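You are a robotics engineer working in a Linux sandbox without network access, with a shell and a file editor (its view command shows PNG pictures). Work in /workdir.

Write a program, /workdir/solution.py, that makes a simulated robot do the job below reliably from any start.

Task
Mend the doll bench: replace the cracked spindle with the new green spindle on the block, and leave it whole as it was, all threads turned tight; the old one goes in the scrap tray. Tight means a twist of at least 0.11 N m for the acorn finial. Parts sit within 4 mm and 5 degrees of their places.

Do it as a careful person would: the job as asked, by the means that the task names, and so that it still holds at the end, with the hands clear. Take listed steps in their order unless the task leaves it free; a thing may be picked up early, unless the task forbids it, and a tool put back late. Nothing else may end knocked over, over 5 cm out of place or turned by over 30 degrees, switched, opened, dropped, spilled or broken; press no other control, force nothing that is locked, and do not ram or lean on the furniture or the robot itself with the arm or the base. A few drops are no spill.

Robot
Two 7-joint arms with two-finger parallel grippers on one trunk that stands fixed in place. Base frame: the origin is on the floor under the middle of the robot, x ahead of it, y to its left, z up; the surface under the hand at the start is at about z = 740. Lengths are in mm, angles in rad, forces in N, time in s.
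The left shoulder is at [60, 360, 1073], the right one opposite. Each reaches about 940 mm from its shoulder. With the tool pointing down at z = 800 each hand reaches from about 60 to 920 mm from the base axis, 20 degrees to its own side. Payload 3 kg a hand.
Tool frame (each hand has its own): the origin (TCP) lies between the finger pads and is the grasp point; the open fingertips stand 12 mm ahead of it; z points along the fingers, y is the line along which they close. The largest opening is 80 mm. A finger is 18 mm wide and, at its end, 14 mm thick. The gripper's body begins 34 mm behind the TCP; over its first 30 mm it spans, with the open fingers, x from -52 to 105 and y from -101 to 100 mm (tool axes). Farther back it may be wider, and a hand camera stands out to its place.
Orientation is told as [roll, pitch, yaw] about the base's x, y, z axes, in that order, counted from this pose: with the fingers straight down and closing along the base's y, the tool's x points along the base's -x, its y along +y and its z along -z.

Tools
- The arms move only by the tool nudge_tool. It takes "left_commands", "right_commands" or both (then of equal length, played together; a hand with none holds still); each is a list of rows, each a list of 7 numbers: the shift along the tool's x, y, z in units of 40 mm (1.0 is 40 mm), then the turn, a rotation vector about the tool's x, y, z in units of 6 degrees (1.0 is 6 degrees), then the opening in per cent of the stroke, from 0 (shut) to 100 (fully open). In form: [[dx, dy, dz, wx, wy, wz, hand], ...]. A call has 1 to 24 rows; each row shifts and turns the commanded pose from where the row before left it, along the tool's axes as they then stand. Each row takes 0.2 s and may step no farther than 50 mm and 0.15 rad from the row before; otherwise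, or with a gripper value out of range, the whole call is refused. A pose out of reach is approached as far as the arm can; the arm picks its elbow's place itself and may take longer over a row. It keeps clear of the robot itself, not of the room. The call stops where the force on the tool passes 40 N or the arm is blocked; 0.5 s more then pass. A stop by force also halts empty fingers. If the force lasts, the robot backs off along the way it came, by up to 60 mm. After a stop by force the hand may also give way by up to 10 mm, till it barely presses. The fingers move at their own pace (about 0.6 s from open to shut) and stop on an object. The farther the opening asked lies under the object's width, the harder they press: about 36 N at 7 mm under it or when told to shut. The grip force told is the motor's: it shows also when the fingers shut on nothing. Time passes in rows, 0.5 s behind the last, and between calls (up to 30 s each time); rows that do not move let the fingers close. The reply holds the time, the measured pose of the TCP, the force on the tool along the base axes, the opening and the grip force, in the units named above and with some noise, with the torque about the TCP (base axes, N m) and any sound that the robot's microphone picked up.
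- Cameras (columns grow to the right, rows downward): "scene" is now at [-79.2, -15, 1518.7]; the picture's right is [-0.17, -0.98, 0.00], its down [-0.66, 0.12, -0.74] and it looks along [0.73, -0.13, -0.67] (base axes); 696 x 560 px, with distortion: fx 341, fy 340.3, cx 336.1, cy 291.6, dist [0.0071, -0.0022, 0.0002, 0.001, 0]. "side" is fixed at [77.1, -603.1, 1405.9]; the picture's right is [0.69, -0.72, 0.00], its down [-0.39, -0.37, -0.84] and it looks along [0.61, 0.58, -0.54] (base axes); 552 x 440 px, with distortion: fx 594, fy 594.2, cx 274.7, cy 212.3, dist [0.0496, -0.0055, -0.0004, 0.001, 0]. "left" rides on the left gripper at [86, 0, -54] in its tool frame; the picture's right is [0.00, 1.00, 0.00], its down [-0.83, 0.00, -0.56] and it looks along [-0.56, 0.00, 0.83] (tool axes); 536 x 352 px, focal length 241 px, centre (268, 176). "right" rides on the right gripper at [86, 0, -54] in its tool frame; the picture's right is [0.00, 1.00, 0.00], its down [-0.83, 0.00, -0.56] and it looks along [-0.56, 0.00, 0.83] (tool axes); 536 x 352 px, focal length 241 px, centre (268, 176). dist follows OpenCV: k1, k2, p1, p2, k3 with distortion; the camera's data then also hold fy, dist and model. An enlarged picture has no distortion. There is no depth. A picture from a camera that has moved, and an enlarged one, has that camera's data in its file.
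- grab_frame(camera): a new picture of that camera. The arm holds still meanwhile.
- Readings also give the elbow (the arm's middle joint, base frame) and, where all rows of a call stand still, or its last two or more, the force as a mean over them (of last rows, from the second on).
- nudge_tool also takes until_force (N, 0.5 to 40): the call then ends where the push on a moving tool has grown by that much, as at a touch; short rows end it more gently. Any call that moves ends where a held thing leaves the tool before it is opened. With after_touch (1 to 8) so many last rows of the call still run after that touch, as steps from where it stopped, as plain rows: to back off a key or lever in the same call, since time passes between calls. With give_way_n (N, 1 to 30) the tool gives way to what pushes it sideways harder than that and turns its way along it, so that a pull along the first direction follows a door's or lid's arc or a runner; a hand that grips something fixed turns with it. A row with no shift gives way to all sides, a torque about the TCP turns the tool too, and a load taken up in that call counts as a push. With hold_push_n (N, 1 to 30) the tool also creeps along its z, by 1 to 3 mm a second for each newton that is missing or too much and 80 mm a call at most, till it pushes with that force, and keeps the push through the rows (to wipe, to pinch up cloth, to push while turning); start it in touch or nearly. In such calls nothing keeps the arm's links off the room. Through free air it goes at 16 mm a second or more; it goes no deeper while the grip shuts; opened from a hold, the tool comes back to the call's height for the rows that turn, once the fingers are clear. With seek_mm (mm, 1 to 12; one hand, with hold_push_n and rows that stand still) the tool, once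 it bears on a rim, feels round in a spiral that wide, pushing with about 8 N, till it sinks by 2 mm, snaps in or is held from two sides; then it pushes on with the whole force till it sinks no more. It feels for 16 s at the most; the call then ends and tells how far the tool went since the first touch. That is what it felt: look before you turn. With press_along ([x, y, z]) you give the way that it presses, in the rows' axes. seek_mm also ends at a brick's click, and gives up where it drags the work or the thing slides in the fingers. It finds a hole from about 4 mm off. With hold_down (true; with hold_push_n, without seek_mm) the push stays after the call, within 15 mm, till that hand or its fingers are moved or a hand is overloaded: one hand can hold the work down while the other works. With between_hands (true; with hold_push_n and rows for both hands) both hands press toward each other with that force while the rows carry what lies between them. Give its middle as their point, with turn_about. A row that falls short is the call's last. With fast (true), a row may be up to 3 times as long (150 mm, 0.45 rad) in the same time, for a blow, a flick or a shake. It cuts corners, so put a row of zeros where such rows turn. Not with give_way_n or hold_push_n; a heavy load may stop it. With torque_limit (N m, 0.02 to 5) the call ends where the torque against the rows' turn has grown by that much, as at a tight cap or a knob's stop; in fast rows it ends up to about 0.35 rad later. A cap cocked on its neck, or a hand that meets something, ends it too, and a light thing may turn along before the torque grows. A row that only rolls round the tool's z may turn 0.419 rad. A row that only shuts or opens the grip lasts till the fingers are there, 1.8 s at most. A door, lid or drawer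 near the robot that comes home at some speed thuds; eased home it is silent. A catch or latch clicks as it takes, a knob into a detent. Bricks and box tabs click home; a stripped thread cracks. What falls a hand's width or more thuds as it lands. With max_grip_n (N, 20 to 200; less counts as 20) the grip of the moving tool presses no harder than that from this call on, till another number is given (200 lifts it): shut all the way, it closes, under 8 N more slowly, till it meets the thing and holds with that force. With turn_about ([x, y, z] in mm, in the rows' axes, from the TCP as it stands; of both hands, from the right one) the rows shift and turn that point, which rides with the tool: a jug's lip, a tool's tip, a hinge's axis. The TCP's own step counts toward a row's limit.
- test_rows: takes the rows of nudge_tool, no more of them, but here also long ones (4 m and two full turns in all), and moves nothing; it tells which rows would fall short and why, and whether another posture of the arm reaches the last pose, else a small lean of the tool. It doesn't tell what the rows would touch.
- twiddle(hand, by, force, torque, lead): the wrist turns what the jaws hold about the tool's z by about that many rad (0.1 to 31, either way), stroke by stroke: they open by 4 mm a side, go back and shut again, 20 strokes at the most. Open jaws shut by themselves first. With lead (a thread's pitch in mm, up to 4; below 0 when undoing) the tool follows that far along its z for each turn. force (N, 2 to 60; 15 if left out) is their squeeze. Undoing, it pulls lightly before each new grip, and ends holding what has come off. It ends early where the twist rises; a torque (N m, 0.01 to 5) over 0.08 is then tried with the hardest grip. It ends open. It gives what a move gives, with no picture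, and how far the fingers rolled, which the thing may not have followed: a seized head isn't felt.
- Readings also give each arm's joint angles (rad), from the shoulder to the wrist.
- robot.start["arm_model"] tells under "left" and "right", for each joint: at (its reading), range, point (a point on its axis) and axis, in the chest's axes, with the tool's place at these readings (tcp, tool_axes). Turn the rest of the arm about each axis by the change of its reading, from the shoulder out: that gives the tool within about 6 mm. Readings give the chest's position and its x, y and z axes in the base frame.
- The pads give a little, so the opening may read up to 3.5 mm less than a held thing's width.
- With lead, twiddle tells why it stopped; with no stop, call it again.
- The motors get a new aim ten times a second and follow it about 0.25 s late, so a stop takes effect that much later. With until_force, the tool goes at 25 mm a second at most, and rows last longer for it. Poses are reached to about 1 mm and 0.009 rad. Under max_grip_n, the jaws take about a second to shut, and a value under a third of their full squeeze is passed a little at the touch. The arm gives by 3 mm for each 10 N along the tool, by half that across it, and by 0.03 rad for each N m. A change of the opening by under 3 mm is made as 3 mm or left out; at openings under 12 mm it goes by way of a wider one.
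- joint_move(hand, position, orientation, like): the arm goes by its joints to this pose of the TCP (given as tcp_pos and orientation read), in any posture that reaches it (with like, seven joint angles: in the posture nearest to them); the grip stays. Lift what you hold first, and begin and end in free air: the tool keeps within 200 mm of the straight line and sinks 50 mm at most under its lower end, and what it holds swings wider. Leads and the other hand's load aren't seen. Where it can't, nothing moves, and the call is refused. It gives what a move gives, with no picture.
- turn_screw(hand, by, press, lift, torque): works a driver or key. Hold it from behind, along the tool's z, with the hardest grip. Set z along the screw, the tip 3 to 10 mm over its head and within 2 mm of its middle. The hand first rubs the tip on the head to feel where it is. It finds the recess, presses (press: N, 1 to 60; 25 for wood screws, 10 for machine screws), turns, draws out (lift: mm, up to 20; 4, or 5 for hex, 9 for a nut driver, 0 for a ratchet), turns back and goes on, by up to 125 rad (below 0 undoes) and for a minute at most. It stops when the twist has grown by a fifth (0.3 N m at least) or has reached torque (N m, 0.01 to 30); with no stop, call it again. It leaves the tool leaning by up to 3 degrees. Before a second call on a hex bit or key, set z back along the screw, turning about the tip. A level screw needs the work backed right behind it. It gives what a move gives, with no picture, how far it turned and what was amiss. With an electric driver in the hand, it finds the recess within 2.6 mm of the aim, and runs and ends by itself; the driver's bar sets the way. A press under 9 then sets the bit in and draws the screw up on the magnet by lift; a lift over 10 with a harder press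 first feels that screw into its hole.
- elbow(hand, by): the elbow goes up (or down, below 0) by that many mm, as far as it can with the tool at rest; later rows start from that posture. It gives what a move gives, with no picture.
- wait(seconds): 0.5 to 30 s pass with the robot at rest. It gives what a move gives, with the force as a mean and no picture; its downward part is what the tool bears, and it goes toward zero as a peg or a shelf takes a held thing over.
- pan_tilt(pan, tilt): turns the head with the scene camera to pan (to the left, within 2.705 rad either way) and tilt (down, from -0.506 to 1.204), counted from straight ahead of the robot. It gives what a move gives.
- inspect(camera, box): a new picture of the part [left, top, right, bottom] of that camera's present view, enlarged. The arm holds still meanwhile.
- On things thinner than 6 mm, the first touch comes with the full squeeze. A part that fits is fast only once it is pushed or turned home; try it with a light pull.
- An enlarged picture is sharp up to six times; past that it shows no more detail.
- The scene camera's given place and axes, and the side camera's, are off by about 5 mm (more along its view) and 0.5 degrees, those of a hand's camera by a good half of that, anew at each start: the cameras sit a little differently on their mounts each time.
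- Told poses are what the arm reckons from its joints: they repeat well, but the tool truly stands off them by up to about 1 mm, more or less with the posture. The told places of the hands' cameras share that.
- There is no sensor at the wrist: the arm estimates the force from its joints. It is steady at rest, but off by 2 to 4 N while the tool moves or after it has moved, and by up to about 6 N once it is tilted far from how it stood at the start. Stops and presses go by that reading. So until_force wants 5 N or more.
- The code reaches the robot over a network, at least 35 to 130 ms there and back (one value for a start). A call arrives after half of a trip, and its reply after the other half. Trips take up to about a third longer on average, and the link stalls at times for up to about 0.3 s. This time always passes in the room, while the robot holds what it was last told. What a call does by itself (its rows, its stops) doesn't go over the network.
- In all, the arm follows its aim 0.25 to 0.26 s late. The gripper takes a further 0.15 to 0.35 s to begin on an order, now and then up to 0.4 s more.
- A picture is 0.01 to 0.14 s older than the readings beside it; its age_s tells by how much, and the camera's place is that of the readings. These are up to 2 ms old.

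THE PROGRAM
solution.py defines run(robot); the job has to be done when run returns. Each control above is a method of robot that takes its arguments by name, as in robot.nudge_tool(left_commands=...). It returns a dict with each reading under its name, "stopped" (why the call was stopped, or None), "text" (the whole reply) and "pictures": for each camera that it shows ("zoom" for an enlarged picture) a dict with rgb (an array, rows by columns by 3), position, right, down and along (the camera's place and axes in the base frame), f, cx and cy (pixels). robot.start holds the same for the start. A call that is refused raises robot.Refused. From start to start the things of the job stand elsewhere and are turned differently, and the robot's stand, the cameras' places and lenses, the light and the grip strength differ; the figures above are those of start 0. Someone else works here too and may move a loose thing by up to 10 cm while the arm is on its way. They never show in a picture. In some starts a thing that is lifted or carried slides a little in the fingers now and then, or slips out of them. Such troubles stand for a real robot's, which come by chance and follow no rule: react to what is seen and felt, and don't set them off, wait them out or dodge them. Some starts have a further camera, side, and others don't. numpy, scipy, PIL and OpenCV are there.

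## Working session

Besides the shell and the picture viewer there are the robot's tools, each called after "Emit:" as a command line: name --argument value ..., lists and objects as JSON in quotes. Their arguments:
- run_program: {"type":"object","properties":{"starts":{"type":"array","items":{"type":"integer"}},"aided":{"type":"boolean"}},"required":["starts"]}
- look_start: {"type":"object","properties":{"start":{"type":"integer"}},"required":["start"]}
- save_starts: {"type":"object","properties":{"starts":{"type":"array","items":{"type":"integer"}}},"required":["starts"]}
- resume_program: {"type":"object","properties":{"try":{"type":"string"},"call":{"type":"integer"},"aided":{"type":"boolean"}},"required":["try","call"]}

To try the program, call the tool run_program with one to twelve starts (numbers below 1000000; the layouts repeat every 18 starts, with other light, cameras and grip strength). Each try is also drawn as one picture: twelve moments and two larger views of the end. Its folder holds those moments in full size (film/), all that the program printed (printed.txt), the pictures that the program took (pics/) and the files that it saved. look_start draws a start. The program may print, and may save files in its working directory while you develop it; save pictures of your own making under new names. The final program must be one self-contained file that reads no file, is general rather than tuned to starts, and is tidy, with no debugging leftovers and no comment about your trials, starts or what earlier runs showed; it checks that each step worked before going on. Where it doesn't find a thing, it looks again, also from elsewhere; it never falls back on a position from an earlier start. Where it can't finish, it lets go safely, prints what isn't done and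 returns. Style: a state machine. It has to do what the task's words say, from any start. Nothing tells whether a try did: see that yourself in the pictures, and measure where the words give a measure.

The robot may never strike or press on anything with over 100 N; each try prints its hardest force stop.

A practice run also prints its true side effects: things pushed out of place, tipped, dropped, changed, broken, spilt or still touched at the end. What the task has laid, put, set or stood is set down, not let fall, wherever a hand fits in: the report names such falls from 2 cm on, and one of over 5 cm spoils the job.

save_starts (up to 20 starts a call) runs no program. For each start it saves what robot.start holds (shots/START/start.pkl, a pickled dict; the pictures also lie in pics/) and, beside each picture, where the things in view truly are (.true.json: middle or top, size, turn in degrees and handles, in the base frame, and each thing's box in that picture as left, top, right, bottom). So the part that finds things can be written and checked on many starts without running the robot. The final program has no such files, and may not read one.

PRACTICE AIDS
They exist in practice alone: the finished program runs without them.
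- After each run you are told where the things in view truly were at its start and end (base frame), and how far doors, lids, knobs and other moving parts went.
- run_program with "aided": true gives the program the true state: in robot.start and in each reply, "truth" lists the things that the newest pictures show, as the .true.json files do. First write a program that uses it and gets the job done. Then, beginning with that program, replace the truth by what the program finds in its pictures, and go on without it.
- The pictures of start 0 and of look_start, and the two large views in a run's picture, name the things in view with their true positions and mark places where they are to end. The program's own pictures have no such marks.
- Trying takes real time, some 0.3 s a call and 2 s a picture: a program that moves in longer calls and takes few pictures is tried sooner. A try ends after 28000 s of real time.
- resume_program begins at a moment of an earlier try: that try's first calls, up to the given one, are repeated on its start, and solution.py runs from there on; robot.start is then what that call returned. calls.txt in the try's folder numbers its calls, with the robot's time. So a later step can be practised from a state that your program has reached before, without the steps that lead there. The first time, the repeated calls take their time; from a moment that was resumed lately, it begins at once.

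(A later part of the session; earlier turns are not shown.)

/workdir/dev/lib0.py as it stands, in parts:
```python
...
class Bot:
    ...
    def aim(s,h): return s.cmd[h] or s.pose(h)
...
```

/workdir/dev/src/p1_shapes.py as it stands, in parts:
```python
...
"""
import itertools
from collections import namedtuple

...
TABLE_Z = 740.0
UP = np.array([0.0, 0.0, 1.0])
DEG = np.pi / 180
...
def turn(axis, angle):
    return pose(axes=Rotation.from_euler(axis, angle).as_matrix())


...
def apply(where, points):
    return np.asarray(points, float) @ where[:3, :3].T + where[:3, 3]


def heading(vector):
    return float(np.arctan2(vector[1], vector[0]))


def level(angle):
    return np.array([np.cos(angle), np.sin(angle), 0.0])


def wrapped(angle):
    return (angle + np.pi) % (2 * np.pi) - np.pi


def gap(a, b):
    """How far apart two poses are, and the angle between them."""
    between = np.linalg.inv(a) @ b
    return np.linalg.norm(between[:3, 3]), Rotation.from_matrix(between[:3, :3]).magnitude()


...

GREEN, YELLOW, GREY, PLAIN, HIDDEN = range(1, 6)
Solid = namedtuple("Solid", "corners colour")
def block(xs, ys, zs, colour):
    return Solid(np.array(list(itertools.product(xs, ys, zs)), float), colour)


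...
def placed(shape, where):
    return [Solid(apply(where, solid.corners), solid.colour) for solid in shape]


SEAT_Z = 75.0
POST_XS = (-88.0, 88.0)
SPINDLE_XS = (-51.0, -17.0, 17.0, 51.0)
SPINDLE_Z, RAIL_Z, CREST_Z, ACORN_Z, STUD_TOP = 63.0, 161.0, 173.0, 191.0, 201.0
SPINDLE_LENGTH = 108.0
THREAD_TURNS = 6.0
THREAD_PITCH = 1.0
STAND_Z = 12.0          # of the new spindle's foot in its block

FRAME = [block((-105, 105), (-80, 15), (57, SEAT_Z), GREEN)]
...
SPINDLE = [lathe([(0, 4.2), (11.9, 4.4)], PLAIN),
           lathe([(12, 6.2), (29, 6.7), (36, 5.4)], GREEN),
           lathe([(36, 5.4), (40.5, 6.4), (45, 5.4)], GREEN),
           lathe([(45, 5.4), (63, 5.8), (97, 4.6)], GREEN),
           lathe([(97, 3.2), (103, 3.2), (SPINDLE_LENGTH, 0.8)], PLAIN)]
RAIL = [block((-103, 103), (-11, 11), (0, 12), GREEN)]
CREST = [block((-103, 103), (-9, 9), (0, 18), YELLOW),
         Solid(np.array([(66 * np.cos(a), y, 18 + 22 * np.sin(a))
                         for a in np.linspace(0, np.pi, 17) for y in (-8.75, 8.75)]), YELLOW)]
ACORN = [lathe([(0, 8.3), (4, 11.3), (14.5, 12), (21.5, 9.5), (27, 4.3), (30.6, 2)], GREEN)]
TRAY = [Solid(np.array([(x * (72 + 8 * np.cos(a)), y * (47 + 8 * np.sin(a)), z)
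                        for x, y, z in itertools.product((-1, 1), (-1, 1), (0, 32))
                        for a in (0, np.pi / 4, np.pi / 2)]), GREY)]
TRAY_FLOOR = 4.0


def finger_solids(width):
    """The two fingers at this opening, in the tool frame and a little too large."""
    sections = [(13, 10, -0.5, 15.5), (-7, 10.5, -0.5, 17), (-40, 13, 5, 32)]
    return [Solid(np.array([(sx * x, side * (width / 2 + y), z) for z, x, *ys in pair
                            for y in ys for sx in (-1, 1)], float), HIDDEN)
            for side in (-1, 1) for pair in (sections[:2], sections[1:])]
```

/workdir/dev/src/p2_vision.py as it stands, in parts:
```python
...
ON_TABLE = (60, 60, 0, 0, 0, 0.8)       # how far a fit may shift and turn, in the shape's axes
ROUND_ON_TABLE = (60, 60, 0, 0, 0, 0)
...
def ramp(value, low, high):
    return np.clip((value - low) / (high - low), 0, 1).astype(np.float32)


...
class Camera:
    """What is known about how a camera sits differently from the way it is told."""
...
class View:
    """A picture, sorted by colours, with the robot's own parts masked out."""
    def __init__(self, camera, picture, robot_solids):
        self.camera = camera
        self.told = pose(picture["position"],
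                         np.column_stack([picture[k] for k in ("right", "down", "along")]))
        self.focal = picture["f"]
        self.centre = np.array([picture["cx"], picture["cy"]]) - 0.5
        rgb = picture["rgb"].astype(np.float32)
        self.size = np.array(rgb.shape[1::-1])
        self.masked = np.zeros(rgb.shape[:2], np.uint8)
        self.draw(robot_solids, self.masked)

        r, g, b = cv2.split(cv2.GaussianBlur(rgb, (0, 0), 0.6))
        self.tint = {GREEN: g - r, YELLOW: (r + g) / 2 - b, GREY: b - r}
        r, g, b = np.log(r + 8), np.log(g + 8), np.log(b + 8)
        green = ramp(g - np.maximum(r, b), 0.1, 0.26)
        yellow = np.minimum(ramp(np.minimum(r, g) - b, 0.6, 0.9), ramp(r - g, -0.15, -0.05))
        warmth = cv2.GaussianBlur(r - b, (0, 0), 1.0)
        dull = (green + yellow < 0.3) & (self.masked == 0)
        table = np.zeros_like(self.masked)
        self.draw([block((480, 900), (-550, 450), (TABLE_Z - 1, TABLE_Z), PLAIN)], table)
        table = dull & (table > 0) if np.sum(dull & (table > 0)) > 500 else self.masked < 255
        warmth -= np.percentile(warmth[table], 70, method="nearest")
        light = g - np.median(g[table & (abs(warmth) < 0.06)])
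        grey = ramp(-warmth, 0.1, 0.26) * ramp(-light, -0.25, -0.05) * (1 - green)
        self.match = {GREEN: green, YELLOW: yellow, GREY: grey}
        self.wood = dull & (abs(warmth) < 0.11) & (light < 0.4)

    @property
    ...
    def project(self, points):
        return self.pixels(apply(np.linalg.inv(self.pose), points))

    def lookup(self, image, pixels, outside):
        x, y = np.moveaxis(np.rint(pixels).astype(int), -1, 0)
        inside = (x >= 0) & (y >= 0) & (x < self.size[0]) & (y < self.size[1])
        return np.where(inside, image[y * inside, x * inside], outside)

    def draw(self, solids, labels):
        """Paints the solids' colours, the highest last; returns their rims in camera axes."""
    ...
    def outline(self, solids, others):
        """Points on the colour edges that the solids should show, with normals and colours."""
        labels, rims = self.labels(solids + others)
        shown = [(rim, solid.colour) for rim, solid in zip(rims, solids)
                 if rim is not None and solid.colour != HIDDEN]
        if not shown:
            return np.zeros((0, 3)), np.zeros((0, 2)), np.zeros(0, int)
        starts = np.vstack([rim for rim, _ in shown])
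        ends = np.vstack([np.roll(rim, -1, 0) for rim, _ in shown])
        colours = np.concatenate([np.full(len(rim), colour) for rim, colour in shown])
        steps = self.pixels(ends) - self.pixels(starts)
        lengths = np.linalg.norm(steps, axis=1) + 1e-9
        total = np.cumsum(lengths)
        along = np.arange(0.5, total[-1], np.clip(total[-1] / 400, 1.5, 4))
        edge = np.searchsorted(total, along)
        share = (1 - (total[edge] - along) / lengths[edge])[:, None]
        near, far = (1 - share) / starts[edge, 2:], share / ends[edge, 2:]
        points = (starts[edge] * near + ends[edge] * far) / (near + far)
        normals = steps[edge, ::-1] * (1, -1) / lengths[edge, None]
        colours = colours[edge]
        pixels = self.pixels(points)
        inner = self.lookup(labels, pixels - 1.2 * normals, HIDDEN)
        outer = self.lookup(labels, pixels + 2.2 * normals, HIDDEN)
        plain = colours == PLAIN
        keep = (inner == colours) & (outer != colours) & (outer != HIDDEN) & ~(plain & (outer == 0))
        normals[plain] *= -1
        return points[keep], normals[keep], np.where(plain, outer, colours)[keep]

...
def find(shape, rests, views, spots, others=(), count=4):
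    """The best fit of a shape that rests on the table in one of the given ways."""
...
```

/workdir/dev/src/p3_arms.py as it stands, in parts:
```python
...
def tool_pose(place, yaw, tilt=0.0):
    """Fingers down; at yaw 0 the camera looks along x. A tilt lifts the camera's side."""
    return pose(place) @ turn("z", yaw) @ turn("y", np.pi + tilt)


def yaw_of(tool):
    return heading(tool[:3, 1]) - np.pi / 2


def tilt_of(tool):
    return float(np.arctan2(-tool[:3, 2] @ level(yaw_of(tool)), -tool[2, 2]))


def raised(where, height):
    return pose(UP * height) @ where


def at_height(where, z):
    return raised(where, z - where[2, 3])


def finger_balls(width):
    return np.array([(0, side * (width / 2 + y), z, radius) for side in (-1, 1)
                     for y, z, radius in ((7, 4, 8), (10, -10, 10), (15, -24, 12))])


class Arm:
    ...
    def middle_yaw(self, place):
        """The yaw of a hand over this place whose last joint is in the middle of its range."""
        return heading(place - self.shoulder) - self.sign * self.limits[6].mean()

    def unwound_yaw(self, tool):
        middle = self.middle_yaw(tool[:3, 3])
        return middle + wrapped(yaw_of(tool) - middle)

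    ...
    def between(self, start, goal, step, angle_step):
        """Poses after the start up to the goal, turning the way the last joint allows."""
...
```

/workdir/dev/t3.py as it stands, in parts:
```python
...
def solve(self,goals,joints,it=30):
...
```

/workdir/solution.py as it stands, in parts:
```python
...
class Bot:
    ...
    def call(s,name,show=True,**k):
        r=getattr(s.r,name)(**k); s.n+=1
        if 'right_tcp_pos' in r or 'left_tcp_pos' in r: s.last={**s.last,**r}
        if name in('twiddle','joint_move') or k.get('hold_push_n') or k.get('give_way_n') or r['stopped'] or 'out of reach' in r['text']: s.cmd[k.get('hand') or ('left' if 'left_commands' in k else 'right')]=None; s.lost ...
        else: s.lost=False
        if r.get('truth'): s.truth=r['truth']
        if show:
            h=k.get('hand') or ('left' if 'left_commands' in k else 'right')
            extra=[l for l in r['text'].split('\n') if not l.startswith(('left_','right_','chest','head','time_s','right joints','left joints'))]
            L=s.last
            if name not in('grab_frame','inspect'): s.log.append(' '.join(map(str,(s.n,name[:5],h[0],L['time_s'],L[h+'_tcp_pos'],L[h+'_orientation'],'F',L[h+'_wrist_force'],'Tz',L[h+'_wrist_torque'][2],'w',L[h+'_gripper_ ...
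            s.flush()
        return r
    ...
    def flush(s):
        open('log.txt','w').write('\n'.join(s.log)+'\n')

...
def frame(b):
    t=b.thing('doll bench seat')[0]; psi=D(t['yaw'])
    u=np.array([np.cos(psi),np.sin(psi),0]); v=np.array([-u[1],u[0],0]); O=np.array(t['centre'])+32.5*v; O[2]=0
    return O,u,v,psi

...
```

```bash
cd /workdir
cd dev/src; python3 - <<'E'
s=open('p1_shapes.py').read()
s=s.replace("GREEN, YELLOW, GREY, PLAIN, HIDDEN = range(1, 6)","GREEN, YELLOW, GREY, PALE, PLAIN, HIDDEN = range(1, 7)")
s=s.replace("STAND_Z = 12.0          # of the new spindle's foot in its block\n","")
s=s.replace("TRAY_FLOOR = 4.0\n","TRAY_FLOOR = 4.0\nSTAND = [block((-27, 83), (-30, 30), (0, 24), PALE)]     # its origin is under the new spindle\nIN_STAND = pose((0, 0, 12))\n")
s=s.replace('''def finger_solids(width):''','''def bounds(shape):
    """The low and high corners of a box round each solid."""
    return np.array([[solid.corners.min(0), solid.corners.max(0)] for solid in shape])


def skin(shape):
    """Points spread along the edges of those boxes."""
    points = []
    for low, high in bounds(shape):
        counts = np.ceil((high - low) / 15).astype(int) + 1
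        cells = np.indices(counts).reshape(3, -1).T
        on_edge = ((cells == 0) | (cells == counts - 1)).sum(1) >= 2
        points.append(low + (high - low) * cells[on_edge] / (counts - 1))
    points = np.vstack(points)
    return points[np.unique(np.rint(points / 9), axis=0, return_index=True)[1]]


def finger_solids(width):''')
open('p1_shapes.py','w').write(s)
s=open('p2_vision.py').read()
s=s.replace("GREY: b - r}","GREY: b - r, PALE: r - b}")
s=s.replace('''        self.match = {GREEN: green, YELLOW: yellow, GREY: grey}
        self.wood = dull & (abs(warmth) < 0.11) & (light < 0.4)
''','''        pale = ramp(warmth, 0.05, 0.17) * (1 - green) * (1 - yellow)
        self.match = {GREEN: green, YELLOW: yellow, GREY: grey, PALE: pale}
        self.wood = dull & (abs(warmth) + 0.2 * np.maximum(light, 0) < 0.13)
''')
s=s.replace("keep = (inner == colours) & (outer != colours) & (outer != HIDDEN) & ~(plain & (outer == 0))",
"keep = (inner == colours) & (outer != colours) & (outer != HIDDEN)\n        keep &= ~plain | (outer == GREEN) | (outer == YELLOW)")
s=s.replace("        self.draw(robot_solids, self.masked)\n","        self.draw(robot_solids, self.masked)\n        self.masked = ndimage.maximum_filter(self.masked, 5)\n")
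s+='''

class TableMap:
    """Where the table is bare, and how far any point is from the unknown things on it."""

    CELL = 10.0
    CORNER = np.array([250.0, -850.0, TABLE_Z])
    SHAPE = (100, 170, 40)
    STEEPEST, TALLEST = 2.7, 280.0      # of what is taken to rise behind the bare table

    def __init__(self, views, known):
        cells = np.stack([*np.indices(self.SHAPE[:2]), np.zeros(self.SHAPE[:2])], -1)
        cells = cells * self.CELL + self.CORNER
        seen, bare, covered = np.zeros((3,) + self.SHAPE[:2])
        for view in views:
            pixels = view.project(cells)
            labels = ndimage.maximum_filter(view.labels(known)[0], 5)
            open_to_view = view.lookup(labels == 0, pixels, False)
            seen += open_to_view
            bare += open_to_view & view.lookup(view.wood, pixels, False)
            covered += view.lookup((labels > view.masked), pixels, False)
        top = np.where(seen > 0, bare > 0.4 * seen, covered > 0)
        blobs, count = ndimage.label(~top)
        top |= (np.bincount(blobs.ravel(), minlength=count + 1) < 10)[blobs]
        blobs, _ = ndimage.label(ndimage.binary_opening(top, np.ones((3, 3))))
        self.top = blobs == 1 + np.bincount(blobs.ravel(), minlength=2)[1:].argmax()
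        self.spots = cells[self.top][:, :2]
        self.shore = ndimage.distance_transform_edt(self.top) * self.CELL

        rows = np.arange(self.SHAPE[0])[:, None]
        front = np.median(self.top.argmax(0)[self.top.any(0)])
        last_bare = np.maximum.accumulate(np.where(self.top, rows, front + 3), axis=0)
        self.heights = np.clip((rows - last_bare) * self.CELL * self.STEEPEST, 0, self.TALLEST)
        empty = np.arange(self.SHAPE[2]) * self.CELL >= self.heights[..., None]
        self.distances = (ndimage.distance_transform_edt(empty) - 0.5) * self.CELL

    def index(self, points):
        return np.moveaxis((np.asarray(points) - self.CORNER) / self.CELL, -1, 0)

    def inland(self, points):
        """How far these points lie within the bare table."""
        return ndimage.map_coordinates(self.shore, self.index(points)[:2], order=1)

    def distance(self, points):
        return ndimage.map_coordinates(self.distances, self.index(points), order=1, mode="nearest")
'''
open('p2_vision.py','w').write(s)
E
cat > p4_hand.py <<'E'


# --------------------------------------------------------------------------------- hands

class Setback(Exception):
    """A step went wrong in a way that a fresh look and another try may mend."""


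class Hand:
    """One arm with its gripper and camera. It is moved on from the pose it was last told."""

    def __init__(self, robot, name, readings):
        self.robot, self.name, self.readings = robot, name, readings
        chest = pose(readings["chest position"], np.array(readings["chest axes"]).T)
        self.arm = Arm(readings["arm_model"][name], chest)
        self.side = np.sign(self.arm.shoulder[1])
        self.camera = Camera()
        self.aim = self.pose
        self.opening = min(self.width, 80.0)
        self.load = None        # the thing held,
        self.grip = None        # and its pose in the tool frame

    def read(self, key):
        return np.array(self.readings[f"{self.name}_{key}"], float)

    @property
    def pose(self):
        axes = Rotation.from_euler("xyz", self.read("orientation")).as_matrix()
        return pose(self.read("tcp_pos"), axes * (-1, 1, -1))

    @property
    def width(self):
        return float(self.read("gripper_width"))

    def call(self, control, **arguments):
        reply = getattr(self.robot, control)(**arguments)
        self.readings.update(reply)
        return reply

    def play(self, steps, **options):
        """One row for each (pose, opening); returns why the rows were stopped, if they were."""
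        for first in range(0, len(steps), 24):
            rows = []
            for goal, self.opening in steps[first:first + 24]:
                step = np.linalg.inv(self.aim) @ goal
                turning = Rotation.from_matrix(step[:3, :3]).as_rotvec(degrees=True)
                rows.append([float(x) for x in (*step[:3, 3] / 40, *turning / 6, self.opening / 0.8)])
                self.aim = goal
            reply = self.call("nudge_tool", **{f"{self.name}_commands": rows}, **options)
            stop = reply["stopped"] or ("out of reach" if "out of reach" in reply["text"] else None)
            if stop or "hold_push_n" in options:
                self.aim = self.pose
            if stop:
                return stop
        return None

    def follow(self, path, opening=None, **options):
        opening = self.opening if opening is None else opening
        return self.play([(where, opening) for where in path + path[-1:]], **options)

    def reach(self, goal, step=20.0, **options):
        """A straight move that may end at a touch."""
        return self.follow(self.arm.between(self.aim, goal, step, step * 0.006), **options)

    def go(self, path, opening=None):
        """A move through free air, which has to arrive."""
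        stop = self.follow(path, opening)
        shift, angle = gap(self.pose, path[-1])
        if not stop and (shift > 1.3 or angle > 0.013):
            self.aim = self.pose
            stop = self.reach(path[-1], 10)
        if stop:
            raise Setback(f"the {self.name} hand was stopped: {stop}")

    def move(self, goal, step=20.0, opening=None):
        self.go(self.arm.between(self.aim, goal, step, min(step * 0.006, 0.14)), opening)

    def open(self, width):
        self.play([(self.aim, width)])

    def shut(self, force=200):
        self.play([(self.aim, 0.0)] * 2, max_grip_n=force)

    def roll(self, start, angle):
        """Poses from the start on that turn the hand about its own line, anticlockwise from above."""
        count = int(abs(angle) / 0.41) + 1
        return [start @ turn("z", -angle * i / count) for i in range(1, count + 1)]

    def push(self, force, **options):
        """Presses straight down with this force."""
        along = [float(x) for x in -self.aim[2, :3]]
        return self.play([(self.aim, self.opening)] * 3, hold_push_n=force, press_along=along, **options)

    def resting_force(self):
        """The upward force on the tool, at rest."""
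        self.call("wait", seconds=0.5)
        return float(self.read("wrist_force")[2])

    def balls(self, joints, tools, opening=None):
        extra = finger_balls(self.width if opening is None else opening)
        return self.arm.balls(joints, tools, extra)

    def balls_now(self):
        middles, radii = self.balls(self.read("joint angles")[None], self.pose[None])
        return middles[0], radii

    def body_solids(self):
        return [Solid(middle + radius * BALL_CORNERS, HIDDEN) for middle, radius in zip(*self.balls_now())]


class Thing:
    """Something on the table: its shape, and its pose as it was last seen or left."""

    def __init__(self, name, shape, play=ON_TABLE):
        self.name, self.shape, self.play = name, shape, play
        self.pose = None

    def solids(self):
        return placed(self.shape, self.pose)

    def distance(self, points, where=None):
        local = apply(np.linalg.inv(self.pose if where is None else where), points)
        result = np.full(local.shape[:-1], np.inf)
        for low, high in bounds(self.shape):
            outside = np.maximum(np.maximum(low - local, local - high), 0)
            result = np.minimum(result, np.einsum("...i,...i", outside, outside))
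        return np.sqrt(result)


class Part(Thing):
    """A piece of the bench, with its seat there and the way it is gripped."""

    def __init__(self, name, shape, seat, grip_z, width, clear):
        self.round = np.ptp(bounds(shape)[..., 0]) < 50
        super().__init__(name, shape, ROUND_ON_TABLE if self.round else ON_TABLE)
        self.seat = seat            # its pose in the bench's frame
        self.grip_z = grip_z        # of the grasp point above its foot
        self.width = width          # what the jaws read on it
        self.clear = clear          # the lift that takes it off the bench
        self.proud = 0.0            # how far it stands above its seat
        self.fitted = True

    def on_bench(self):
        return raised(self.seat, self.proud)


class Bench(Thing):
    """The bench's frame with the parts that are on it."""

    MIDDLE = np.array([0.0, -32.5, 0.0])

    def __init__(self, parts):
        self.name, self.play, self.pose, self.parts = "bench", ON_TABLE, None, parts

    @property
    def shape(self):
        return self.without(None)

    def without(self, left_out):
        return FRAME + [solid for part in self.parts if part.fitted and part is not left_out
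                        for solid in placed(part.shape, part.on_bench())]
E
```

```text
(no output)
```

```bash
cd /workdir/dev/src; python3 - <<'E'
s=open('p4_hand.py').read()
s=s[:s.index("class Thing:")]
s=s.replace("rows.append([float(x) for x in (*step[:3, 3] / 40, *turning / 6, self.opening / 0.8)])",
"rows.append(np.round([*step[:3, 3] / 40, *turning / 6, self.opening / 0.8], 7).tolist())")
s=s[:s.index("    def body_solids(self):")].rstrip()+"\n"
open('p4_hand.py','w').write(s)
s=open('p1_shapes.py').read()
s=s.replace("import itertools\n","import enum\nimport itertools\n")
open('p1_shapes.py','w').write(s)
E
cat > p5_room.py <<'E'


# -------------------------------------------------------------- the things and their room

class Thing:
    """Something on the table: its shape, and its pose as it was last seen or left."""

    def __init__(self, name, shape):
        self.name, self.shape, self.pose = name, shape, None
        self.boxes, self.skin = bounds(shape), skin(shape)

    def solids(self):
        return placed(self.shape, self.pose)

    def distance(self, points):
        local = apply(np.linalg.inv(self.pose), points)
        squares = np.full(local.shape[:-1], np.inf)
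        for low, high in self.boxes:
            outside = np.maximum(np.maximum(low - local, local - high), 0)
            squares = np.minimum(squares, np.einsum("...i,...i", outside, outside))
        return np.sqrt(squares)


class Part(Thing):
    """A piece of the bench, with its seat there and the way it is gripped."""

    def __init__(self, name, shape, seat, grip_z, width, clear):
        super().__init__(name, shape)
        self.seat = pose(seat)      # its pose in the bench's frame
        self.grip_z = grip_z        # of the grasp point above its foot
        self.width = width          # what the jaws read on it
        self.clear = clear          # the lift that frees it from the bench
        self.round = np.ptp(self.boxes[..., 0]) < 50
        self.fitted = True
        self.proud = 0.0            # how far it stands above its seat while fitted

    def on_bench(self):
        return raised(self.seat, self.proud)

    def grasps(self):
        """Tool poses on the upright part, in its own frame."""
        return [tool_pose(UP * self.grip_z, a * DEG) for a in range(0, 360, 10 if self.round else 180)]


class Bench(Thing):
    """The bench's frame, which carries the fitted parts with it."""

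    MIDDLE = np.array([0.0, -32.5, 0.0])

    def __init__(self, parts):
        super().__init__("bench", FRAME)
        self.parts = parts

    def members(self):
        return [self] + [part for part in self.parts if part.fitted]

    def whole(self):
        return FRAME + [solid for part in self.members()[1:]
                        for solid in placed(part.shape, part.on_bench())]

    def settle(self, where):
        self.pose = where
        for part in self.members()[1:]:
            part.pose = where @ part.on_bench()


class Room:
    """Tells how much clearance poses of a hand leave, and finds ways between them."""

    def __init__(self, hands, things):
        self.hands, self.things, self.map = hands, things, None

    def standing(self, skip=()):
        held = [hand.load for hand in self.hands]
        return [t for t in self.things if t.pose is not None and t not in held and t not in skip]

    def solids(self, skip=()):
        return [solid for thing in self.standing(skip) for solid in thing.solids()]

    def distance(self, points, skip=()):
        result = self.map.distance(points) if self.map else np.full(points.shape[:-1], 500.0)
        for thing in self.standing(skip):
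            result = np.minimum(result, thing.distance(points))
        return result

    def clearance(self, hand, goals, opening=None, touch=(), skip=(), slack=0.12, alone=False):
        """For each goal the least gap to anything; far below 0 where it is out of easy reach.

        Fingers and load may meet the things in touch; those in skip count for nothing.
        """
        goals = np.array(goals)
        joints, slacks = hand.arm.solve(goals)
        middles, radii = hand.balls(joints, goals, opening)
        body, fingers = slice(0, -6), slice(-6, None)
        gaps = [self.distance(middles[:, body], skip) - radii[body],
                middles[:, body, 2] - radii[body] - TABLE_Z + 5,
                self.distance(middles[:, fingers], [*skip, *touch]) - radii[fingers]]
        if hand.load:
            points = apply(hand.grip, hand.load.skin) @ goals[:, :3, :3].transpose(0, 2, 1)
            points += goals[:, None, :3, 3]
            gaps.append(self.distance(points, [*skip, *touch]))
            middles = np.concatenate([middles, points[:, ::3]], 1)
            radii = np.concatenate([radii, np.zeros(points[:, ::3].shape[1])])
        for other in self.hands:
            if other is not hand and not alone:
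                gaps += [np.linalg.norm(middles - middle, axis=2) - radii - radius
                         for middle, radius in zip(*other.balls_now())]
        return np.where(slacks > slack, np.hstack(gaps).min(1), 100 * slacks - 200)

    def roomiest(self, hand, goals, above=40, **options):
        """The index of the goal with the most room, there and above it, and little turning."""
        room = np.minimum(self.clearance(hand, goals, **options),
                          self.clearance(hand, [raised(goal, above) for goal in goals], **options))
        now = hand.arm.unwound_yaw(hand.aim)
        turning = np.array([abs(hand.arm.unwound_yaw(goal) - now) for goal in goals])
        best = int(np.argmax(np.minimum(room, 25) - 1.5 * turning))
        if room[best] < -2:
            raise Setback(f"the {hand.name} hand has no room at {goals[best][:3, 3].round()}")
        return best

    def travel(self, hand, goal, opening=None):
        """Moves the hand by the shortest clear way: straight, or level at some height."""
        start = hand.aim
        low, high = sorted((start[2, 3], goal[2, 3]))
        heights = [high, low] + [z for z in np.arange(low + 30, 1200, 40) if z < high]
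        heights += list(np.arange(high + 30, 1200, 40))
        ways = [[start, goal]] + [[start, at_height(start, z), at_height(goal, z), goal] for z in heights]
        best, most = None, -np.inf
        for way in ways:
            legs = [hand.arm.between(a, b, 15, 0.15) for a, b in zip(way, way[1:])]
            room = self.clearance(hand, [start] + sum(legs, []), opening, slack=0.03)
            wanted = np.full(len(room), 22.0)
            for end, spot in ((0, start), (-1, goal)):
                away = np.linalg.norm([where[:2, 3] - spot[:2, 3] for where in [start] + sum(legs, [])], axis=1)
                wanted = np.minimum(wanted, room[end] - 3 + 0.5 * away)
            lack = (room - wanted).min()
            if lack > most:
                best, most = way, lack
            if lack >= 0:
                break
        if most < -20:
            raise Setback(f"the {hand.name} hand has no clear way to {goal[:3, 3].round()}")
        path = []
        for a, b in zip(best, best[1:]):
            if max(gap(a, b)) > 0.01 or b is goal:
                path += path[-1:] + hand.arm.between(a, b, 42, 0.14)
        hand.go(path, opening)
E
cat > p6_job.py <<'E'


# ------------------------------------------------------------------------------- the job

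class State(enum.Enum):
    SURVEY = "find the bench"
    STUDY = "find the crack, the new spindle and the tray"
    TURN_BENCH = "turn the bench to suit both hands"
    TAKE_APART = "take off the finials, the crest board and the rail"
    PULL = "pull out the cracked spindle"
    SCRAP = "lay the cracked spindle in the tray"
    BUILD = "fit the new spindle, the rail, the crest board and the finials"
    TIGHTEN = "tighten the finials"
    TURN_BACK = "stand the bench as it stood"
    CHECK = "check the work"
    DONE = "done"


HOLD_TILT = -60 * DEG
HOLD_FORCE = 28
FOUND = 0.55            # the share of an outline that has to be seen to believe a fit
IN_HAND = (3, 0.7, 3, 0.01, 0.1, 0.01)
LYING = pose((SPINDLE_LENGTH / 2, 0, 6)) @ turn("y", -np.pi / 2)    # the spindle's foot points along x
ALL_SPOTS = np.mgrid[330:1050:6, -750:750:6].reshape(2, -1).T.astype(float)


class Job:
    def __init__(self, robot):
        readings = dict(robot.start)
        self.hands = [Hand(robot, name, readings) for name in ("left", "right")]
        self.holder, self.worker = self.hands
        self.head_camera = Camera()
        self.spindles = [Part("spindle", SPINDLE, (x, 0, SPINDLE_Z), 89, 9.8, 22) for x in SPINDLE_XS]
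        self.new = Part("new spindle", SPINDLE, (0, 0, SPINDLE_Z), 89, 9.8, 22)
        self.new.fitted = False
        self.rail = Part("rail", RAIL, (0, 0, RAIL_Z), 14, 21.0, 48)
        self.crest = Part("crest board", CREST, (0, 0, CREST_Z), 25, 16.9, 36)
        self.acorns = [Part("finial", ACORN, (x, 0, ACORN_Z), 16, 23.1, 20) for x in POST_XS]
        parts = [*self.spindles, self.new, self.rail, self.crest, *self.acorns]
        self.bench = Bench(parts)
        self.tray, self.stand = Thing("tray", TRAY), Thing("block", STAND)
        self.room = Room(self.hands, [self.bench, self.tray, self.stand, *parts])
        self.views = []
        self.cracked = None
        self.first_pose = None      # of the bench
        self.holding = False
        self.state = State.SURVEY

    def run(self):
        setbacks = 0
        while self.state is not State.DONE:
            try:
                self.state = getattr(self, self.state.name.lower())()
            except Setback as setback:
                print(f"Trying to {self.state.value}: {setback}.")
                setbacks += 1
                if setbacks > 6:
                    return
                self.back_off()
        print("The bench is mended.")

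    def back_off(self):
        hand = self.worker
        hand.aim = hand.pose
        if not hand.load:
            hand.open(min(max(hand.width + 8, 30), 80))
        hand.reach(raised(hand.aim, 50), 10)

    # ---- looking

    def look(self, hand=None, at=None):
        """A view from a hand's camera or the head's; arms beyond the point looked at stay unmasked."""
        name = hand.name if hand else "scene"
        picture = (hand or self.worker).call("grab_frame", camera=name)["pictures"][name]
        return self.view_of(picture, hand, at)

    def view_of(self, picture, hand, at):
        solids = placed(finger_solids(hand.width), hand.pose) if hand else []
        depth = np.inf if at is None else np.linalg.norm(at - picture["position"])
        for other in self.hands:
            if other is not hand:
                solids += [Solid(middle + radius * BALL_CORNERS, HIDDEN)
                           for middle, radius in zip(*other.balls_now())
                           if np.linalg.norm(middle - picture["position"]) < depth]
        return View(hand.camera if hand else self.head_camera, picture, solids)

    def background(self, *skip):
        """The solids of all other things, held ones too."""
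        held = [solid for hand in self.hands if hand.load and hand.load not in skip
                for solid in placed(hand.load.shape, hand.pose @ hand.grip)]
        return self.room.solids(skip) + held

    def overview(self, round_number=0):
        """Views from both hands and the head, from other places in each round."""
        x, y, z = ((520, 250, 1200), (640, 190, 1150), (430, 350, 1230))[round_number % 3]
        hands = [hand for hand in self.hands if not (self.holding and hand is self.holder)]
        for hand in hands:
            self.room.travel(hand, tool_pose((x, hand.side * y, z), 0), None if hand.load else 80)
        return [self.look(hand) for hand in hands] + [self.look()]

    def track(self, thing, views, reach=20):
        """Fits a thing near where it was; tells whether it is there."""
        if thing is self.bench:
            shape, skip = self.bench.whole(), self.bench.members()
        else:
            shape, skip = thing.shape, [thing]
        upright = pose((*thing.pose[:2, 3], TABLE_Z)) @ turn("z", heading(thing.pose[:3, 1]) - np.pi / 2)
        rest = np.linalg.inv(upright) @ thing.pose
        play = ROUND_ON_TABLE if getattr(thing, "round", False) and rest[2, 2] > 0.9 else ON_TABLE
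        result = fit(placed(shape, rest), upright, views, play, self.background(*skip), reach)
        if result.support < FOUND or result.count < 25:
            return False
        if thing is self.bench:
            self.bench.settle(result.pose)
        else:
            thing.pose = result.pose @ rest
        return True

    def search_bench(self, views):
        whole = self.bench.whole()
        result = find(whole, [np.eye(4)], views, ALL_SPOTS, self.background(*self.bench.members()))
        if result.support > 0.45:
            self.bench.settle(result.pose)
        return result.support > 0.45

    def search_stand(self, views):
        shape = STAND + placed(SPINDLE, IN_STAND)
        result = find(shape, [np.eye(4)], views, ALL_SPOTS, self.background(self.stand, self.new), 6)
        if result.support > 0.45:
            self.stand.pose, self.new.pose = result.pose, result.pose @ IN_STAND
        return result.support > 0.45

    def search_tray(self, views):
        result = find(TRAY, [np.eye(4)], views, ALL_SPOTS, self.background(self.tray, self.cracked))
        if result.support > 0.45:
            self.tray.pose = result.pose
        return result.support > 0.45

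    def refind(self, thing, hand):
        """Sees where a thing is now, from here or else from farther off; tells how far it moved."""
        before = thing.pose
        view = self.look(hand, thing.pose[:3, 3] + UP * (150 if thing is self.bench else 0))
        if hand.load:
            self.check_grip(hand, view)
        if not self.track(thing, [view]):
            raise Setback(f"the {thing.name} isn't where it was")
        shift, angle = gap(before, thing.pose)
        return shift + 100 * angle

    def check_grip(self, hand, view):
        """Sees how the held part sits between the fingers."""
        part = hand.load
        result = fit(placed(part.shape, hand.grip), hand.pose, [view], IN_HAND, self.background(part), 12)
        if result.support > 0.4:
            hand.grip = np.linalg.inv(hand.pose) @ result.pose @ hand.grip

    def lookout(self, side, distance, height):
        """A clear pose of the worker whose camera sees the bench from that side of it, or None."""
        yaw = heading(self.bench.pose[:3, 0]) + side + np.pi
        place = self.bench.pose[:3, 3] - distance * level(yaw) + UP * height
        homeward = level(heading(self.worker.arm.shoulder - place))
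        goals = [tool_pose(place + homeward * back, yaw) for back in range(0, 121, 20)]
        room = self.room.clearance(self.worker, goals, 60, slack=0.25)
        return next((goal for goal, free in zip(goals, room) if free > 20), None)

    def crack_marks(self, view):
        """For each spindle, the share of its near side that isn't green."""
        marks = []
        for spindle in self.spindles:
            facing = heading(view.pose[:3, 3] - spindle.pose[:3, 3])
            points = [spindle.pose[:3, 3] + 5.5 * level(facing + a) + UP * z
                      for a in np.linspace(-0.7, 0.7, 9) for z in np.linspace(46, 78, 33)]
            marks.append(np.mean(1 - view.lookup(view.match[GREEN], view.project(points), 1)))
        return np.array(marks)

    def find_crack(self):
        hand = self.worker
        corners = apply(self.bench.pose, [(x, y, z) for x in (-110, 110) for y in (-15, 15) for z in (70, 220)])
        for side in (-90, 90, -60, -120, 60, 120):
            goal = self.lookout(side * DEG, 110, 265)
            if goal is None:
                continue
            self.room.travel(hand, goal)
            pixels = np.clip(self.look(hand).project(corners), 0, self.views[-1].size - 1)
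            box = [int(x) for x in (*pixels.min(0), *pixels.max(0))]
            view = self.view_of(hand.call("inspect", camera=hand.name, box=box)["pictures"]["zoom"], hand, None)
            if not self.track(self.bench, [view]):
                raise Setback("the bench isn't where it was")
            marks = self.crack_marks(view)
            print("marks", marks.round(2))
            if marks.max() > 0.1 + 2 * np.sort(marks)[-2]:
                return self.spindles[int(marks.argmax())]
        raise Setback("no spindle shows a crack")

    # ---- holding the bench

    def hold_poses(self, bench):
        """The holder's way onto the seat of a bench in this pose: back and high, back, over it."""
        x = self.cracked.seat[0, 3]
        x -= 17 * np.sign(x)
        return [bench @ tool_pose((x, y, SEAT_Z + z), np.pi / 2, HOLD_TILT)
                for y, z in ((-130, 130), (-90, 30), (-27, 30), (-27, 15.5))]

    def hold(self):
        hand = self.holder
        if self.holding and hand.read("wrist_force")[2] > HOLD_FORCE - 12:
            return
        if not self.holding:
            self.room.travel(hand, self.hold_poses(self.bench.pose)[0], 24)
            self.refind(self.bench, self.worker)
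            high, back, over, on = self.hold_poses(self.bench.pose)
            hand.move(back, 30)
            hand.move(over, 15)
            self.holding = True
            hand.reach(on, 4)
        hand.push(HOLD_FORCE, hold_down=True)
        height = hand.pose[2, 3] - self.hold_poses(self.bench.pose)[-1][2, 3]
        if hand.read("wrist_force")[2] < HOLD_FORCE - 12 or abs(height) > 5:
            self.let_go()
            raise Setback("the holder doesn't bear on the seat")

    def let_go(self):
        if self.holding:
            self.holding = False
            hand = self.holder
            hand.aim = hand.pose
            hand.reach(raised(hand.aim, 18), 5)
            high, back = self.hold_poses(self.bench.pose)[:2]
            hand.move(back, 20)
            hand.move(high, 30)
        self.rest(self.holder)

    def rest(self, hand):
        self.room.travel(hand, tool_pose((400, hand.side * 430, 1180), 0))

    # ---- moving the bench

    def bench_way(self, goal):
        """Poses of the bench on the clearest of a few ways to the goal, and the room it leaves."""
        ends = [np.array([*apply(end, Bench.MIDDLE), heading(end[:3, 0])]) for end in (self.bench.pose, goal)]
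        ends[1][3] = ends[0][3] + wrapped(ends[1][3] - ends[0][3])
        points = skin(self.bench.whole())
        best, most = None, -np.inf
        for shifted, turned in ((0.5, 0.5), (1, 0), (0, 1), (0.5, 0), (1, 0.5)):
            via = ends[0] + (ends[1] - ends[0]) * (shifted, shifted, 0, turned)
            way = []
            for a, b in ((ends[0], via), (via, ends[1])):
                count = int(max(np.linalg.norm(b[:3] - a[:3]) / 14, abs(b[3] - a[3]) / 0.08)) + 1
                way += [pose(row[:3]) @ turn("z", row[3]) @ pose(-Bench.MIDDLE)
                        for row in np.linspace(a, b, count + 1)[1:]]
            swept = np.array([apply(where, points) for where in [self.bench.pose] + way])
            room = np.minimum(self.room.distance(swept, self.bench.members()).min(1),
                              self.room.map.inland(swept[:, points[:, 2] < 5]).min(1))
            room = room.min() + max(0, 15 - room[0])
            if room > most + 3:
                best, most = way, room
            if room > 25:
                break
        return best, most

    def work_pose(self):
        """The nearest pose of the bench at which both hands work with ease."""
        now, members = self.bench.pose, self.bench.members()
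        middle = apply(now, Bench.MIDDLE)
        goals, costs = [], []
        for facing in (60, 70, 80, 90, 100):
            yaw = -self.holder.side * facing * DEG - np.pi / 2
            for shift in itertools.product(range(-260, 261, 20), range(-260, 261, 20), [0]):
                goals.append(pose(middle + shift) @ turn("z", yaw) @ pose(-Bench.MIDDLE))
                costs.append(np.linalg.norm(shift) + 40 * abs(wrapped(yaw - heading(now[:3, 0]))))
        goals, costs = np.array(goals), np.array(costs)

        def spread(points):
            return np.asarray(points) @ goals[:, :3, :3].transpose(0, 2, 1) + goals[:, None, :3, 3]

        def demand(values, least, wanted):
            nonlocal goals, costs
            costs = (costs + 200 * np.maximum(wanted - values, 0) / (wanted - least))[values > least]
            goals = goals[values > least]
            if not len(goals):
                raise Setback("there is no place to work on the bench")

        posts = [(x, 0, 250) for x in POST_XS]
        reach = np.linalg.norm((spread(posts) - self.worker.arm.shoulder)[..., :2], axis=2)
        demand(np.minimum(770 - reach.max(1), reach.min(1) - 380), 0, 35)
        demand(self.room.map.inland(spread(self.bench.skin[self.bench.skin[:, 2] < 5])).min(1), 25, 50)
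        demand(self.room.distance(spread(self.bench.skin), members).min(1), 12, 45)
        demand(self.room.map.distance(spread(posts)).min(1), 110, 140)
        demand(self.new.distance(spread([(x, 0, 100) for x in (-88, 0, 88)])).min(1), 70, 150)
        for step in self.hold_poses(np.eye(4))[1::2]:
            demand(self.holder.arm.solve(goals @ step)[1], 0.3, 0.55)
            demand(self.room.clearance(self.holder, goals @ step, 24, skip=members, alone=True), 5, 18)
        order = np.argsort(costs)[:60]
        goals, costs = goals[order], costs[order]
        demand(np.array([self.bench_way(goal)[1] for goal in goals]), 8, 22)
        best, least = None, np.inf
        for i in np.argsort(costs)[:25]:
            if costs[i] < least:
                self.bench.settle(goals[i])
                cost = costs[i] + 15 * max(0, 15 - self.scrap_plan(alone=True)[0])
                self.bench.settle(now)
                if cost < least:
                    best, least = goals[i], cost
        return best

    def carry_bench(self, goal):
        """Lifts the bench a little by its crest board and stands it at the goal."""
        hand = self.worker
        for _ in range(3):
            shift, angle = gap(self.bench.pose, goal)
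            if shift < 10 and angle < 4 * DEG:
                return
            grasps = [self.crest.seat @ grasp for grasp in self.crest.grasps()]
            way = self.bench_way(goal)[0]
            ease = [min(hand.arm.solve(np.array(way) @ grasp)[1].min(), 0.5) for grasp in grasps]
            grasp = self.crest.grasps()[int(np.argmax(ease))]
            self.approach(hand, self.crest, [grasp], 40)
            way = self.bench_way(goal)[0]
            self.close_on(hand, self.crest, self.crest.pose @ grasp, 200)
            path = [where @ self.crest.seat @ grasp for where in [self.bench.pose] + way]
            hand.reach(raised(path[0], 6), 3)
            stop = hand.follow([raised(where, 6) for where in path])
            hand.reach(at_height(hand.aim, path[0][2, 3]), 3)
            self.bench.settle(at_height(hand.pose @ np.linalg.inv(self.crest.seat @ grasp), TABLE_Z))
            self.bench.settle(pose(self.bench.pose[:3, 3]) @ turn("z", heading(self.bench.pose[:3, 0])))
            hand.open(40)
            hand.move(raised(hand.aim, 75), 25)
            self.refind(self.bench, hand)
        raise Setback("the bench won't stand where it should")

    # ---- handling parts

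    def approach(self, hand, part, grasps, opening, slack=0.12):
        """Brings the open hand over a part and sees it there; returns the best of the grasps."""
        for _ in range(4):
            goals = [part.pose @ grasp for grasp in grasps]
            grasp = grasps[self.room.roomiest(hand, goals, opening=opening, touch=[part], slack=slack)]
            self.room.travel(hand, raised(part.pose @ grasp, 62), opening)
            if self.refind(self.bench if part.fitted else part, hand) < 8:
                return grasp
        raise Setback(f"the {part.name} keeps moving")

    def lower_onto(self, hand, goal):
        above = raised(goal, 30)
        hand.go(hand.arm.between(hand.aim, above, 20, 0.1) + hand.arm.between(above, goal, 8, 0.1))

    def close_on(self, hand, part, goal, force=200):
        self.lower_onto(hand, goal)
        hand.shut(force)
        if abs(hand.width - part.width) > 3:
            raise Setback(f"the jaws closed to {hand.width} mm on the {part.name}")

    def take(self, hand, part, grasps=None, opening=None):
        """Grips a part where it is."""
        grasp = self.approach(hand, part, grasps or part.grasps(), opening or part.width + 17)
        if part.round and part.pose[2, 2] > 0.9:
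            part.pose, grasp = part.pose @ turn("z", yaw_of(grasp)), turn("z", -yaw_of(grasp)) @ grasp
        goal = part.pose @ grasp
        self.close_on(hand, part, goal)
        off = (np.linalg.inv(goal) @ hand.pose)[:3, 3] * (1, 0, 1)
        hand.load, hand.grip = part, np.linalg.inv(grasp @ pose(off))

    def release(self, hand, where):
        """Opens the hand on the held part, which is then at that pose, and rises."""
        hand.load.pose = where
        hand.open(hand.width + 14)
        hand.load = None
        hand.move(raised(hand.aim, 62), 15)

    def parking_goal(self, hand):
        """A tool pose that stands the held part on bare table, near by and out of the way."""
        part = hand.load
        spots = self.room.map.spots
        spots = spots[(np.rint(spots / 10) % 2 == 0).all(1)]
        spots = np.column_stack([spots, np.full(len(spots), TABLE_Z)])
        spots = spots[np.linalg.norm((spots - hand.arm.shoulder)[:, :2], axis=1) < 770]
        poses = np.array([pose(spot) for spot in spots])[:, None] @ np.array(
            [turn("z", a * DEG) for a in range(0, 360, 30)])
        poses = poses.reshape(-1, 4, 4)
        feet = part.skin[part.skin[:, 2] < 5] @ poses[:, :3, :3].transpose(0, 2, 1) + poses[:, None, :3, 3]
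        inland = self.room.map.inland(feet).min(1)
        poses, feet, inland = poses[inland > 30], feet[inland > 30], inland[inland > 30]
        apart = self.room.distance(feet).min(1)
        goals = poses @ np.linalg.inv(hand.grip)
        turning = abs(wrapped(np.arctan2(-goals[:, 0, 1], goals[:, 1, 1]) - yaw_of(hand.aim)))
        costs = np.linalg.norm((goals - hand.aim)[:, :2, 3], axis=1) + 25 * turning
        costs += 3 * np.maximum(90 - inland, 0) + 5 * np.maximum(45 - apart, 0)
        order = np.argsort(np.where(apart > 22, costs, np.inf))[:np.sum(apart > 22)]
        best, least = None, np.inf
        for first in range(0, len(order), 400):
            batch = order[first:first + 400]
            if costs[batch[0]] > least:
                break
            room = self.room.clearance(hand, goals[batch], part.width + 17, slack=0.3)
            totals = np.where(room > 6, costs[batch] + 15 * np.maximum(22 - room, 0), np.inf)
            if totals.min() < least:
                best, least = goals[batch[totals.argmin()]], totals.min()
        if best is None:
            raise Setback(f"there is no place to put down the {part.name}")
        return best

    def park(self, hand):
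        goal = self.parking_goal(hand)
        where = goal @ hand.grip
        self.room.travel(hand, raised(goal, 30))
        self.check_grip(hand, self.look(hand))
        goal = where @ np.linalg.inv(hand.grip)
        hand.reach(raised(goal, 8), 10)
        hand.reach(raised(goal, -0.7), 3)
        part = hand.load
        self.release(hand, where)
        self.refind(part, hand)

    # ---- the finials' threads

    def over_finial(self, acorn):
        grasps = [tool_pose(UP * 17, a) for a in (0, np.pi)]
        return acorn.pose @ np.eye(4), self.approach(self.worker, acorn, grasps, 33.6, slack=0.25)

    def wring(self, acorn, grasp, way, strokes):
        """Short strokes with a hard grip, low on a finial that is down on the crest board."""
        hand = self.worker
        start = hand.roll(self.bench.pose @ acorn.seat @ grasp, -way * 35 * DEG)[-1]
        hand.opening = 33.6
        self.lower_onto(hand, start)
        forth = [start @ turn("z", -way * a * DEG) for a in np.linspace(0, 70, 7)]
        for i in range(strokes):
            hand.shut(38)
            if abs(hand.width - acorn.width) > 3:
                raise Setback(f"the jaws closed to {hand.width} mm on the finial")
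            stop = hand.follow(forth[1:])
            hand.open(33.6)
            if stop:
                raise Setback(f"the stroke was stopped: {stop}")
            if i + 1 < strokes:
                hand.go(forth[-3::-2])

    def spin(self, acorn, way, turns):
        """Long strokes with a light grip, high enough for the fingers to pass over the arch."""
        hand = self.worker
        place = (self.bench.pose @ acorn.seat)[:3, 3] + 25 * UP
        hand.move(tool_pose(place, yaw_of(hand.aim)), 10, 30.4)
        ends = (hand.read("joint angles")[6] - hand.arm.limits[6] + (-0.25, 0.25)) * hand.arm.sign
        hand.go(hand.roll(hand.aim, way * min(way * ends)))
        start, stroke = hand.aim, np.ptp(ends)
        forth = hand.roll(start, way * stroke)
        for _ in range(int(np.ceil(turns * 2 * np.pi / stroke))):
            stop = hand.play([(where, 0.0) for where in [start, *forth, forth[-1]]], max_grip_n=20)
            if stop or abs(hand.width - acorn.width) > 3.5:
                raise Setback(f"the fingers lost the finial: {stop or hand.width}")
            stop = hand.play([(where, 30.4) for where in [*forth[::-1], start]])
            if stop:
                raise Setback(f"the stroke was stopped: {stop}")
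        middle = hand.arm.middle_yaw(place)
        along = middle + wrapped(2 * (heading(self.bench.pose[:3, 0]) - middle)) / 2
        hand.go(hand.roll(start, along - hand.arm.unwound_yaw(start)))
        hand.move(raised(hand.aim, 55), 25)

    # ---- the scrap

    def laying_options(self, middles, floor):
        """Ways to lay the spindle with its middle at one of these poses: first and last tool pose."""
        options = []
        for middle in middles:
            for side, tilt in ((1, 0), (1, 14), (1, 26), (-1, 0)):
                arc = [middle @ tool_pose((54 - 88 * np.sin(lean), 0, floor + 88 * np.cos(lean) + 4.4 * np.sin(lean)),
                                          np.pi * (side > 0), side * hand_tilt * DEG)
                       for lean, hand_tilt in zip(np.linspace(27, 81, 12) * DEG, np.linspace(27, tilt, 12))]
                options.append((middle, arc))
        return options

    def rate_layings(self, hand, options, alone, touch=()):
        ends = [self.room.clearance(hand, [arc[i] for _, arc in options], 24, touch,
                                    [self.cracked], 0.2, alone) for i in (0, -1)]
        return np.minimum(*ends)

    def scrap_plan(self, alone):
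        """The room, the hand and the way for laying the spindle in the tray."""
        outline = [(54, 0, 0), (-54, 0, 0), *itertools.product((-46, -22), (-28, 28), [0])]
        middles, margins = [], []
        for x, y, yaw in itertools.product((-14, 0, 14), (-14, 0, 14), range(0, 360, 20)):
            middle = pose((x, y, 0)) @ turn("z", yaw * DEG)
            margin = (np.array([77, 52]) - abs(apply(middle, outline)[:, :2])).min()
            if margin > 8:
                middles.append(self.tray.pose @ middle)
                margins += [margin] * 4
        options = self.laying_options(middles, TRAY_FLOOR)
        plans = []
        for hand, handicap in ((self.worker, 0), (self.holder, 7)):
            room = self.rate_layings(hand, options, alone, [self.tray])
            best = int(np.argmax(np.minimum(room, 18) + 0.4 * np.minimum(margins, 20)))
            plans.append((min(room[best], 18) - handicap, hand, options[best]))
            if room[best] >= 18 - 7:
                break
        return max(plans, key=lambda plan: plan[0])

    def lay(self, hand, option):
        """Stands the hanging spindle on its foot, tips it over between the fingers and lets go."""
        middle, arc = option
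        self.room.travel(hand, raised(arc[0], 45))
        hand.reach(raised(arc[0], 6), 12)
        stop = hand.follow([raised(arc[0], 2), *arc], max_grip_n=20)
        if stop:
            raise Setback(f"laying the spindle down was stopped: {stop}")
        self.release(hand, middle @ raised(LYING, arc[-1][2, 3] - TABLE_Z - 18))

    # ---- the states

    def survey(self):
        for round_number in range(3):
            self.views = self.overview(round_number)
            if self.search_bench(self.views):
                cameras = [view.camera for view in self.views]
                self.bench.settle(fit(self.bench.whole(), self.bench.pose, self.views, ON_TABLE,
                                      reach=5, calibrate=cameras).pose)
                if self.search_tray(self.views) & self.search_stand(self.views):
                    self.room.map = TableMap(self.views, self.room.solids())
                    self.worker, self.holder = sorted(self.hands, key=lambda h: -h.side * (
                        self.new.pose[1, 3] - self.tray.pose[1, 3]))
                    return State.STUDY
        raise Setback("the bench, the tray or the new spindle isn't to be seen")

    def study(self):
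        hand = self.worker
        self.rest(self.holder)
        goals = [self.lookout(side * DEG, 45, 310) for side in (0, 90, 180, 270)]
        goals = sorted((goal for goal in goals if goal is not None), key=hand.arm.unwound_yaw, reverse=True)
        for goal in goals:
            self.room.travel(hand, goal, 60)
            self.views.append(self.look(hand))
        cameras = [self.head_camera] + [hand.camera for hand in self.hands]
        result = fit(self.bench.whole(), self.bench.pose, self.views, ON_TABLE, calibrate=cameras)
        print("calibration", result.support, [camera.error.round(4) for camera in cameras])
        if result.support < 0.7:
            return State.SURVEY
        self.bench.settle(result.pose)
        if not (self.track(self.tray, self.views, 8) and self.track(self.new, self.views, 8)):
            return State.SURVEY
        self.room.map = TableMap(self.views, self.room.solids())
        self.cracked = self.find_crack()
        self.cracked.name = "cracked spindle"
        self.new.seat = self.cracked.seat
        self.first_pose = self.bench.pose
        return State.TURN_BENCH

    def turn_bench(self):
        self.carry_bench(self.work_pose())
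        return State.TAKE_APART

    def take_apart(self):
        hand = self.worker
        part = hand.load or next((p for p in [*self.acorns, self.crest, self.rail] if p.fitted), None)
        if part is None:
            return State.PULL
        if not hand.load:
            self.hold()
            if part in self.acorns:
                grasp = self.over_finial(part)[1]
                if not part.proud:
                    self.wring(part, grasp, 1, 1)
                    part.proud = THREAD_TURNS * THREAD_PITCH
                    self.spin(part, 1, THREAD_TURNS + 0.4)
                else:
                    self.spin(part, 1, 1.5)
                self.bench.settle(self.bench.pose)
            self.take(hand, part, [g for g in part.grasps() if abs(g[1, 1]) > 0.99])
            start = hand.aim
            hand.reach(raised(start, 5), 2)
            if hand.resting_force() < -9:
                hand.reach(start, 2)
                hand.load = None
                raise Setback(f"the {part.name} doesn't come off")
            part.fitted, part.proud = False, 0.0
            hand.move(raised(start, part.clear), 5)
        self.park(hand)
        return State.TAKE_APART

    def pull(self):
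        hand, part = self.worker, self.cracked
        self.hold()
        self.take(hand, part, opening=24)
        start = hand.aim
        hand.move(raised(start, 24), 2)
        part.fitted = False
        self.refind(self.bench, hand)
        hand.move(at_height(hand.aim, TABLE_Z + STUD_TOP + part.grip_z + 15), 20)
        self.let_go()
        return State.SCRAP

    def scrap(self):
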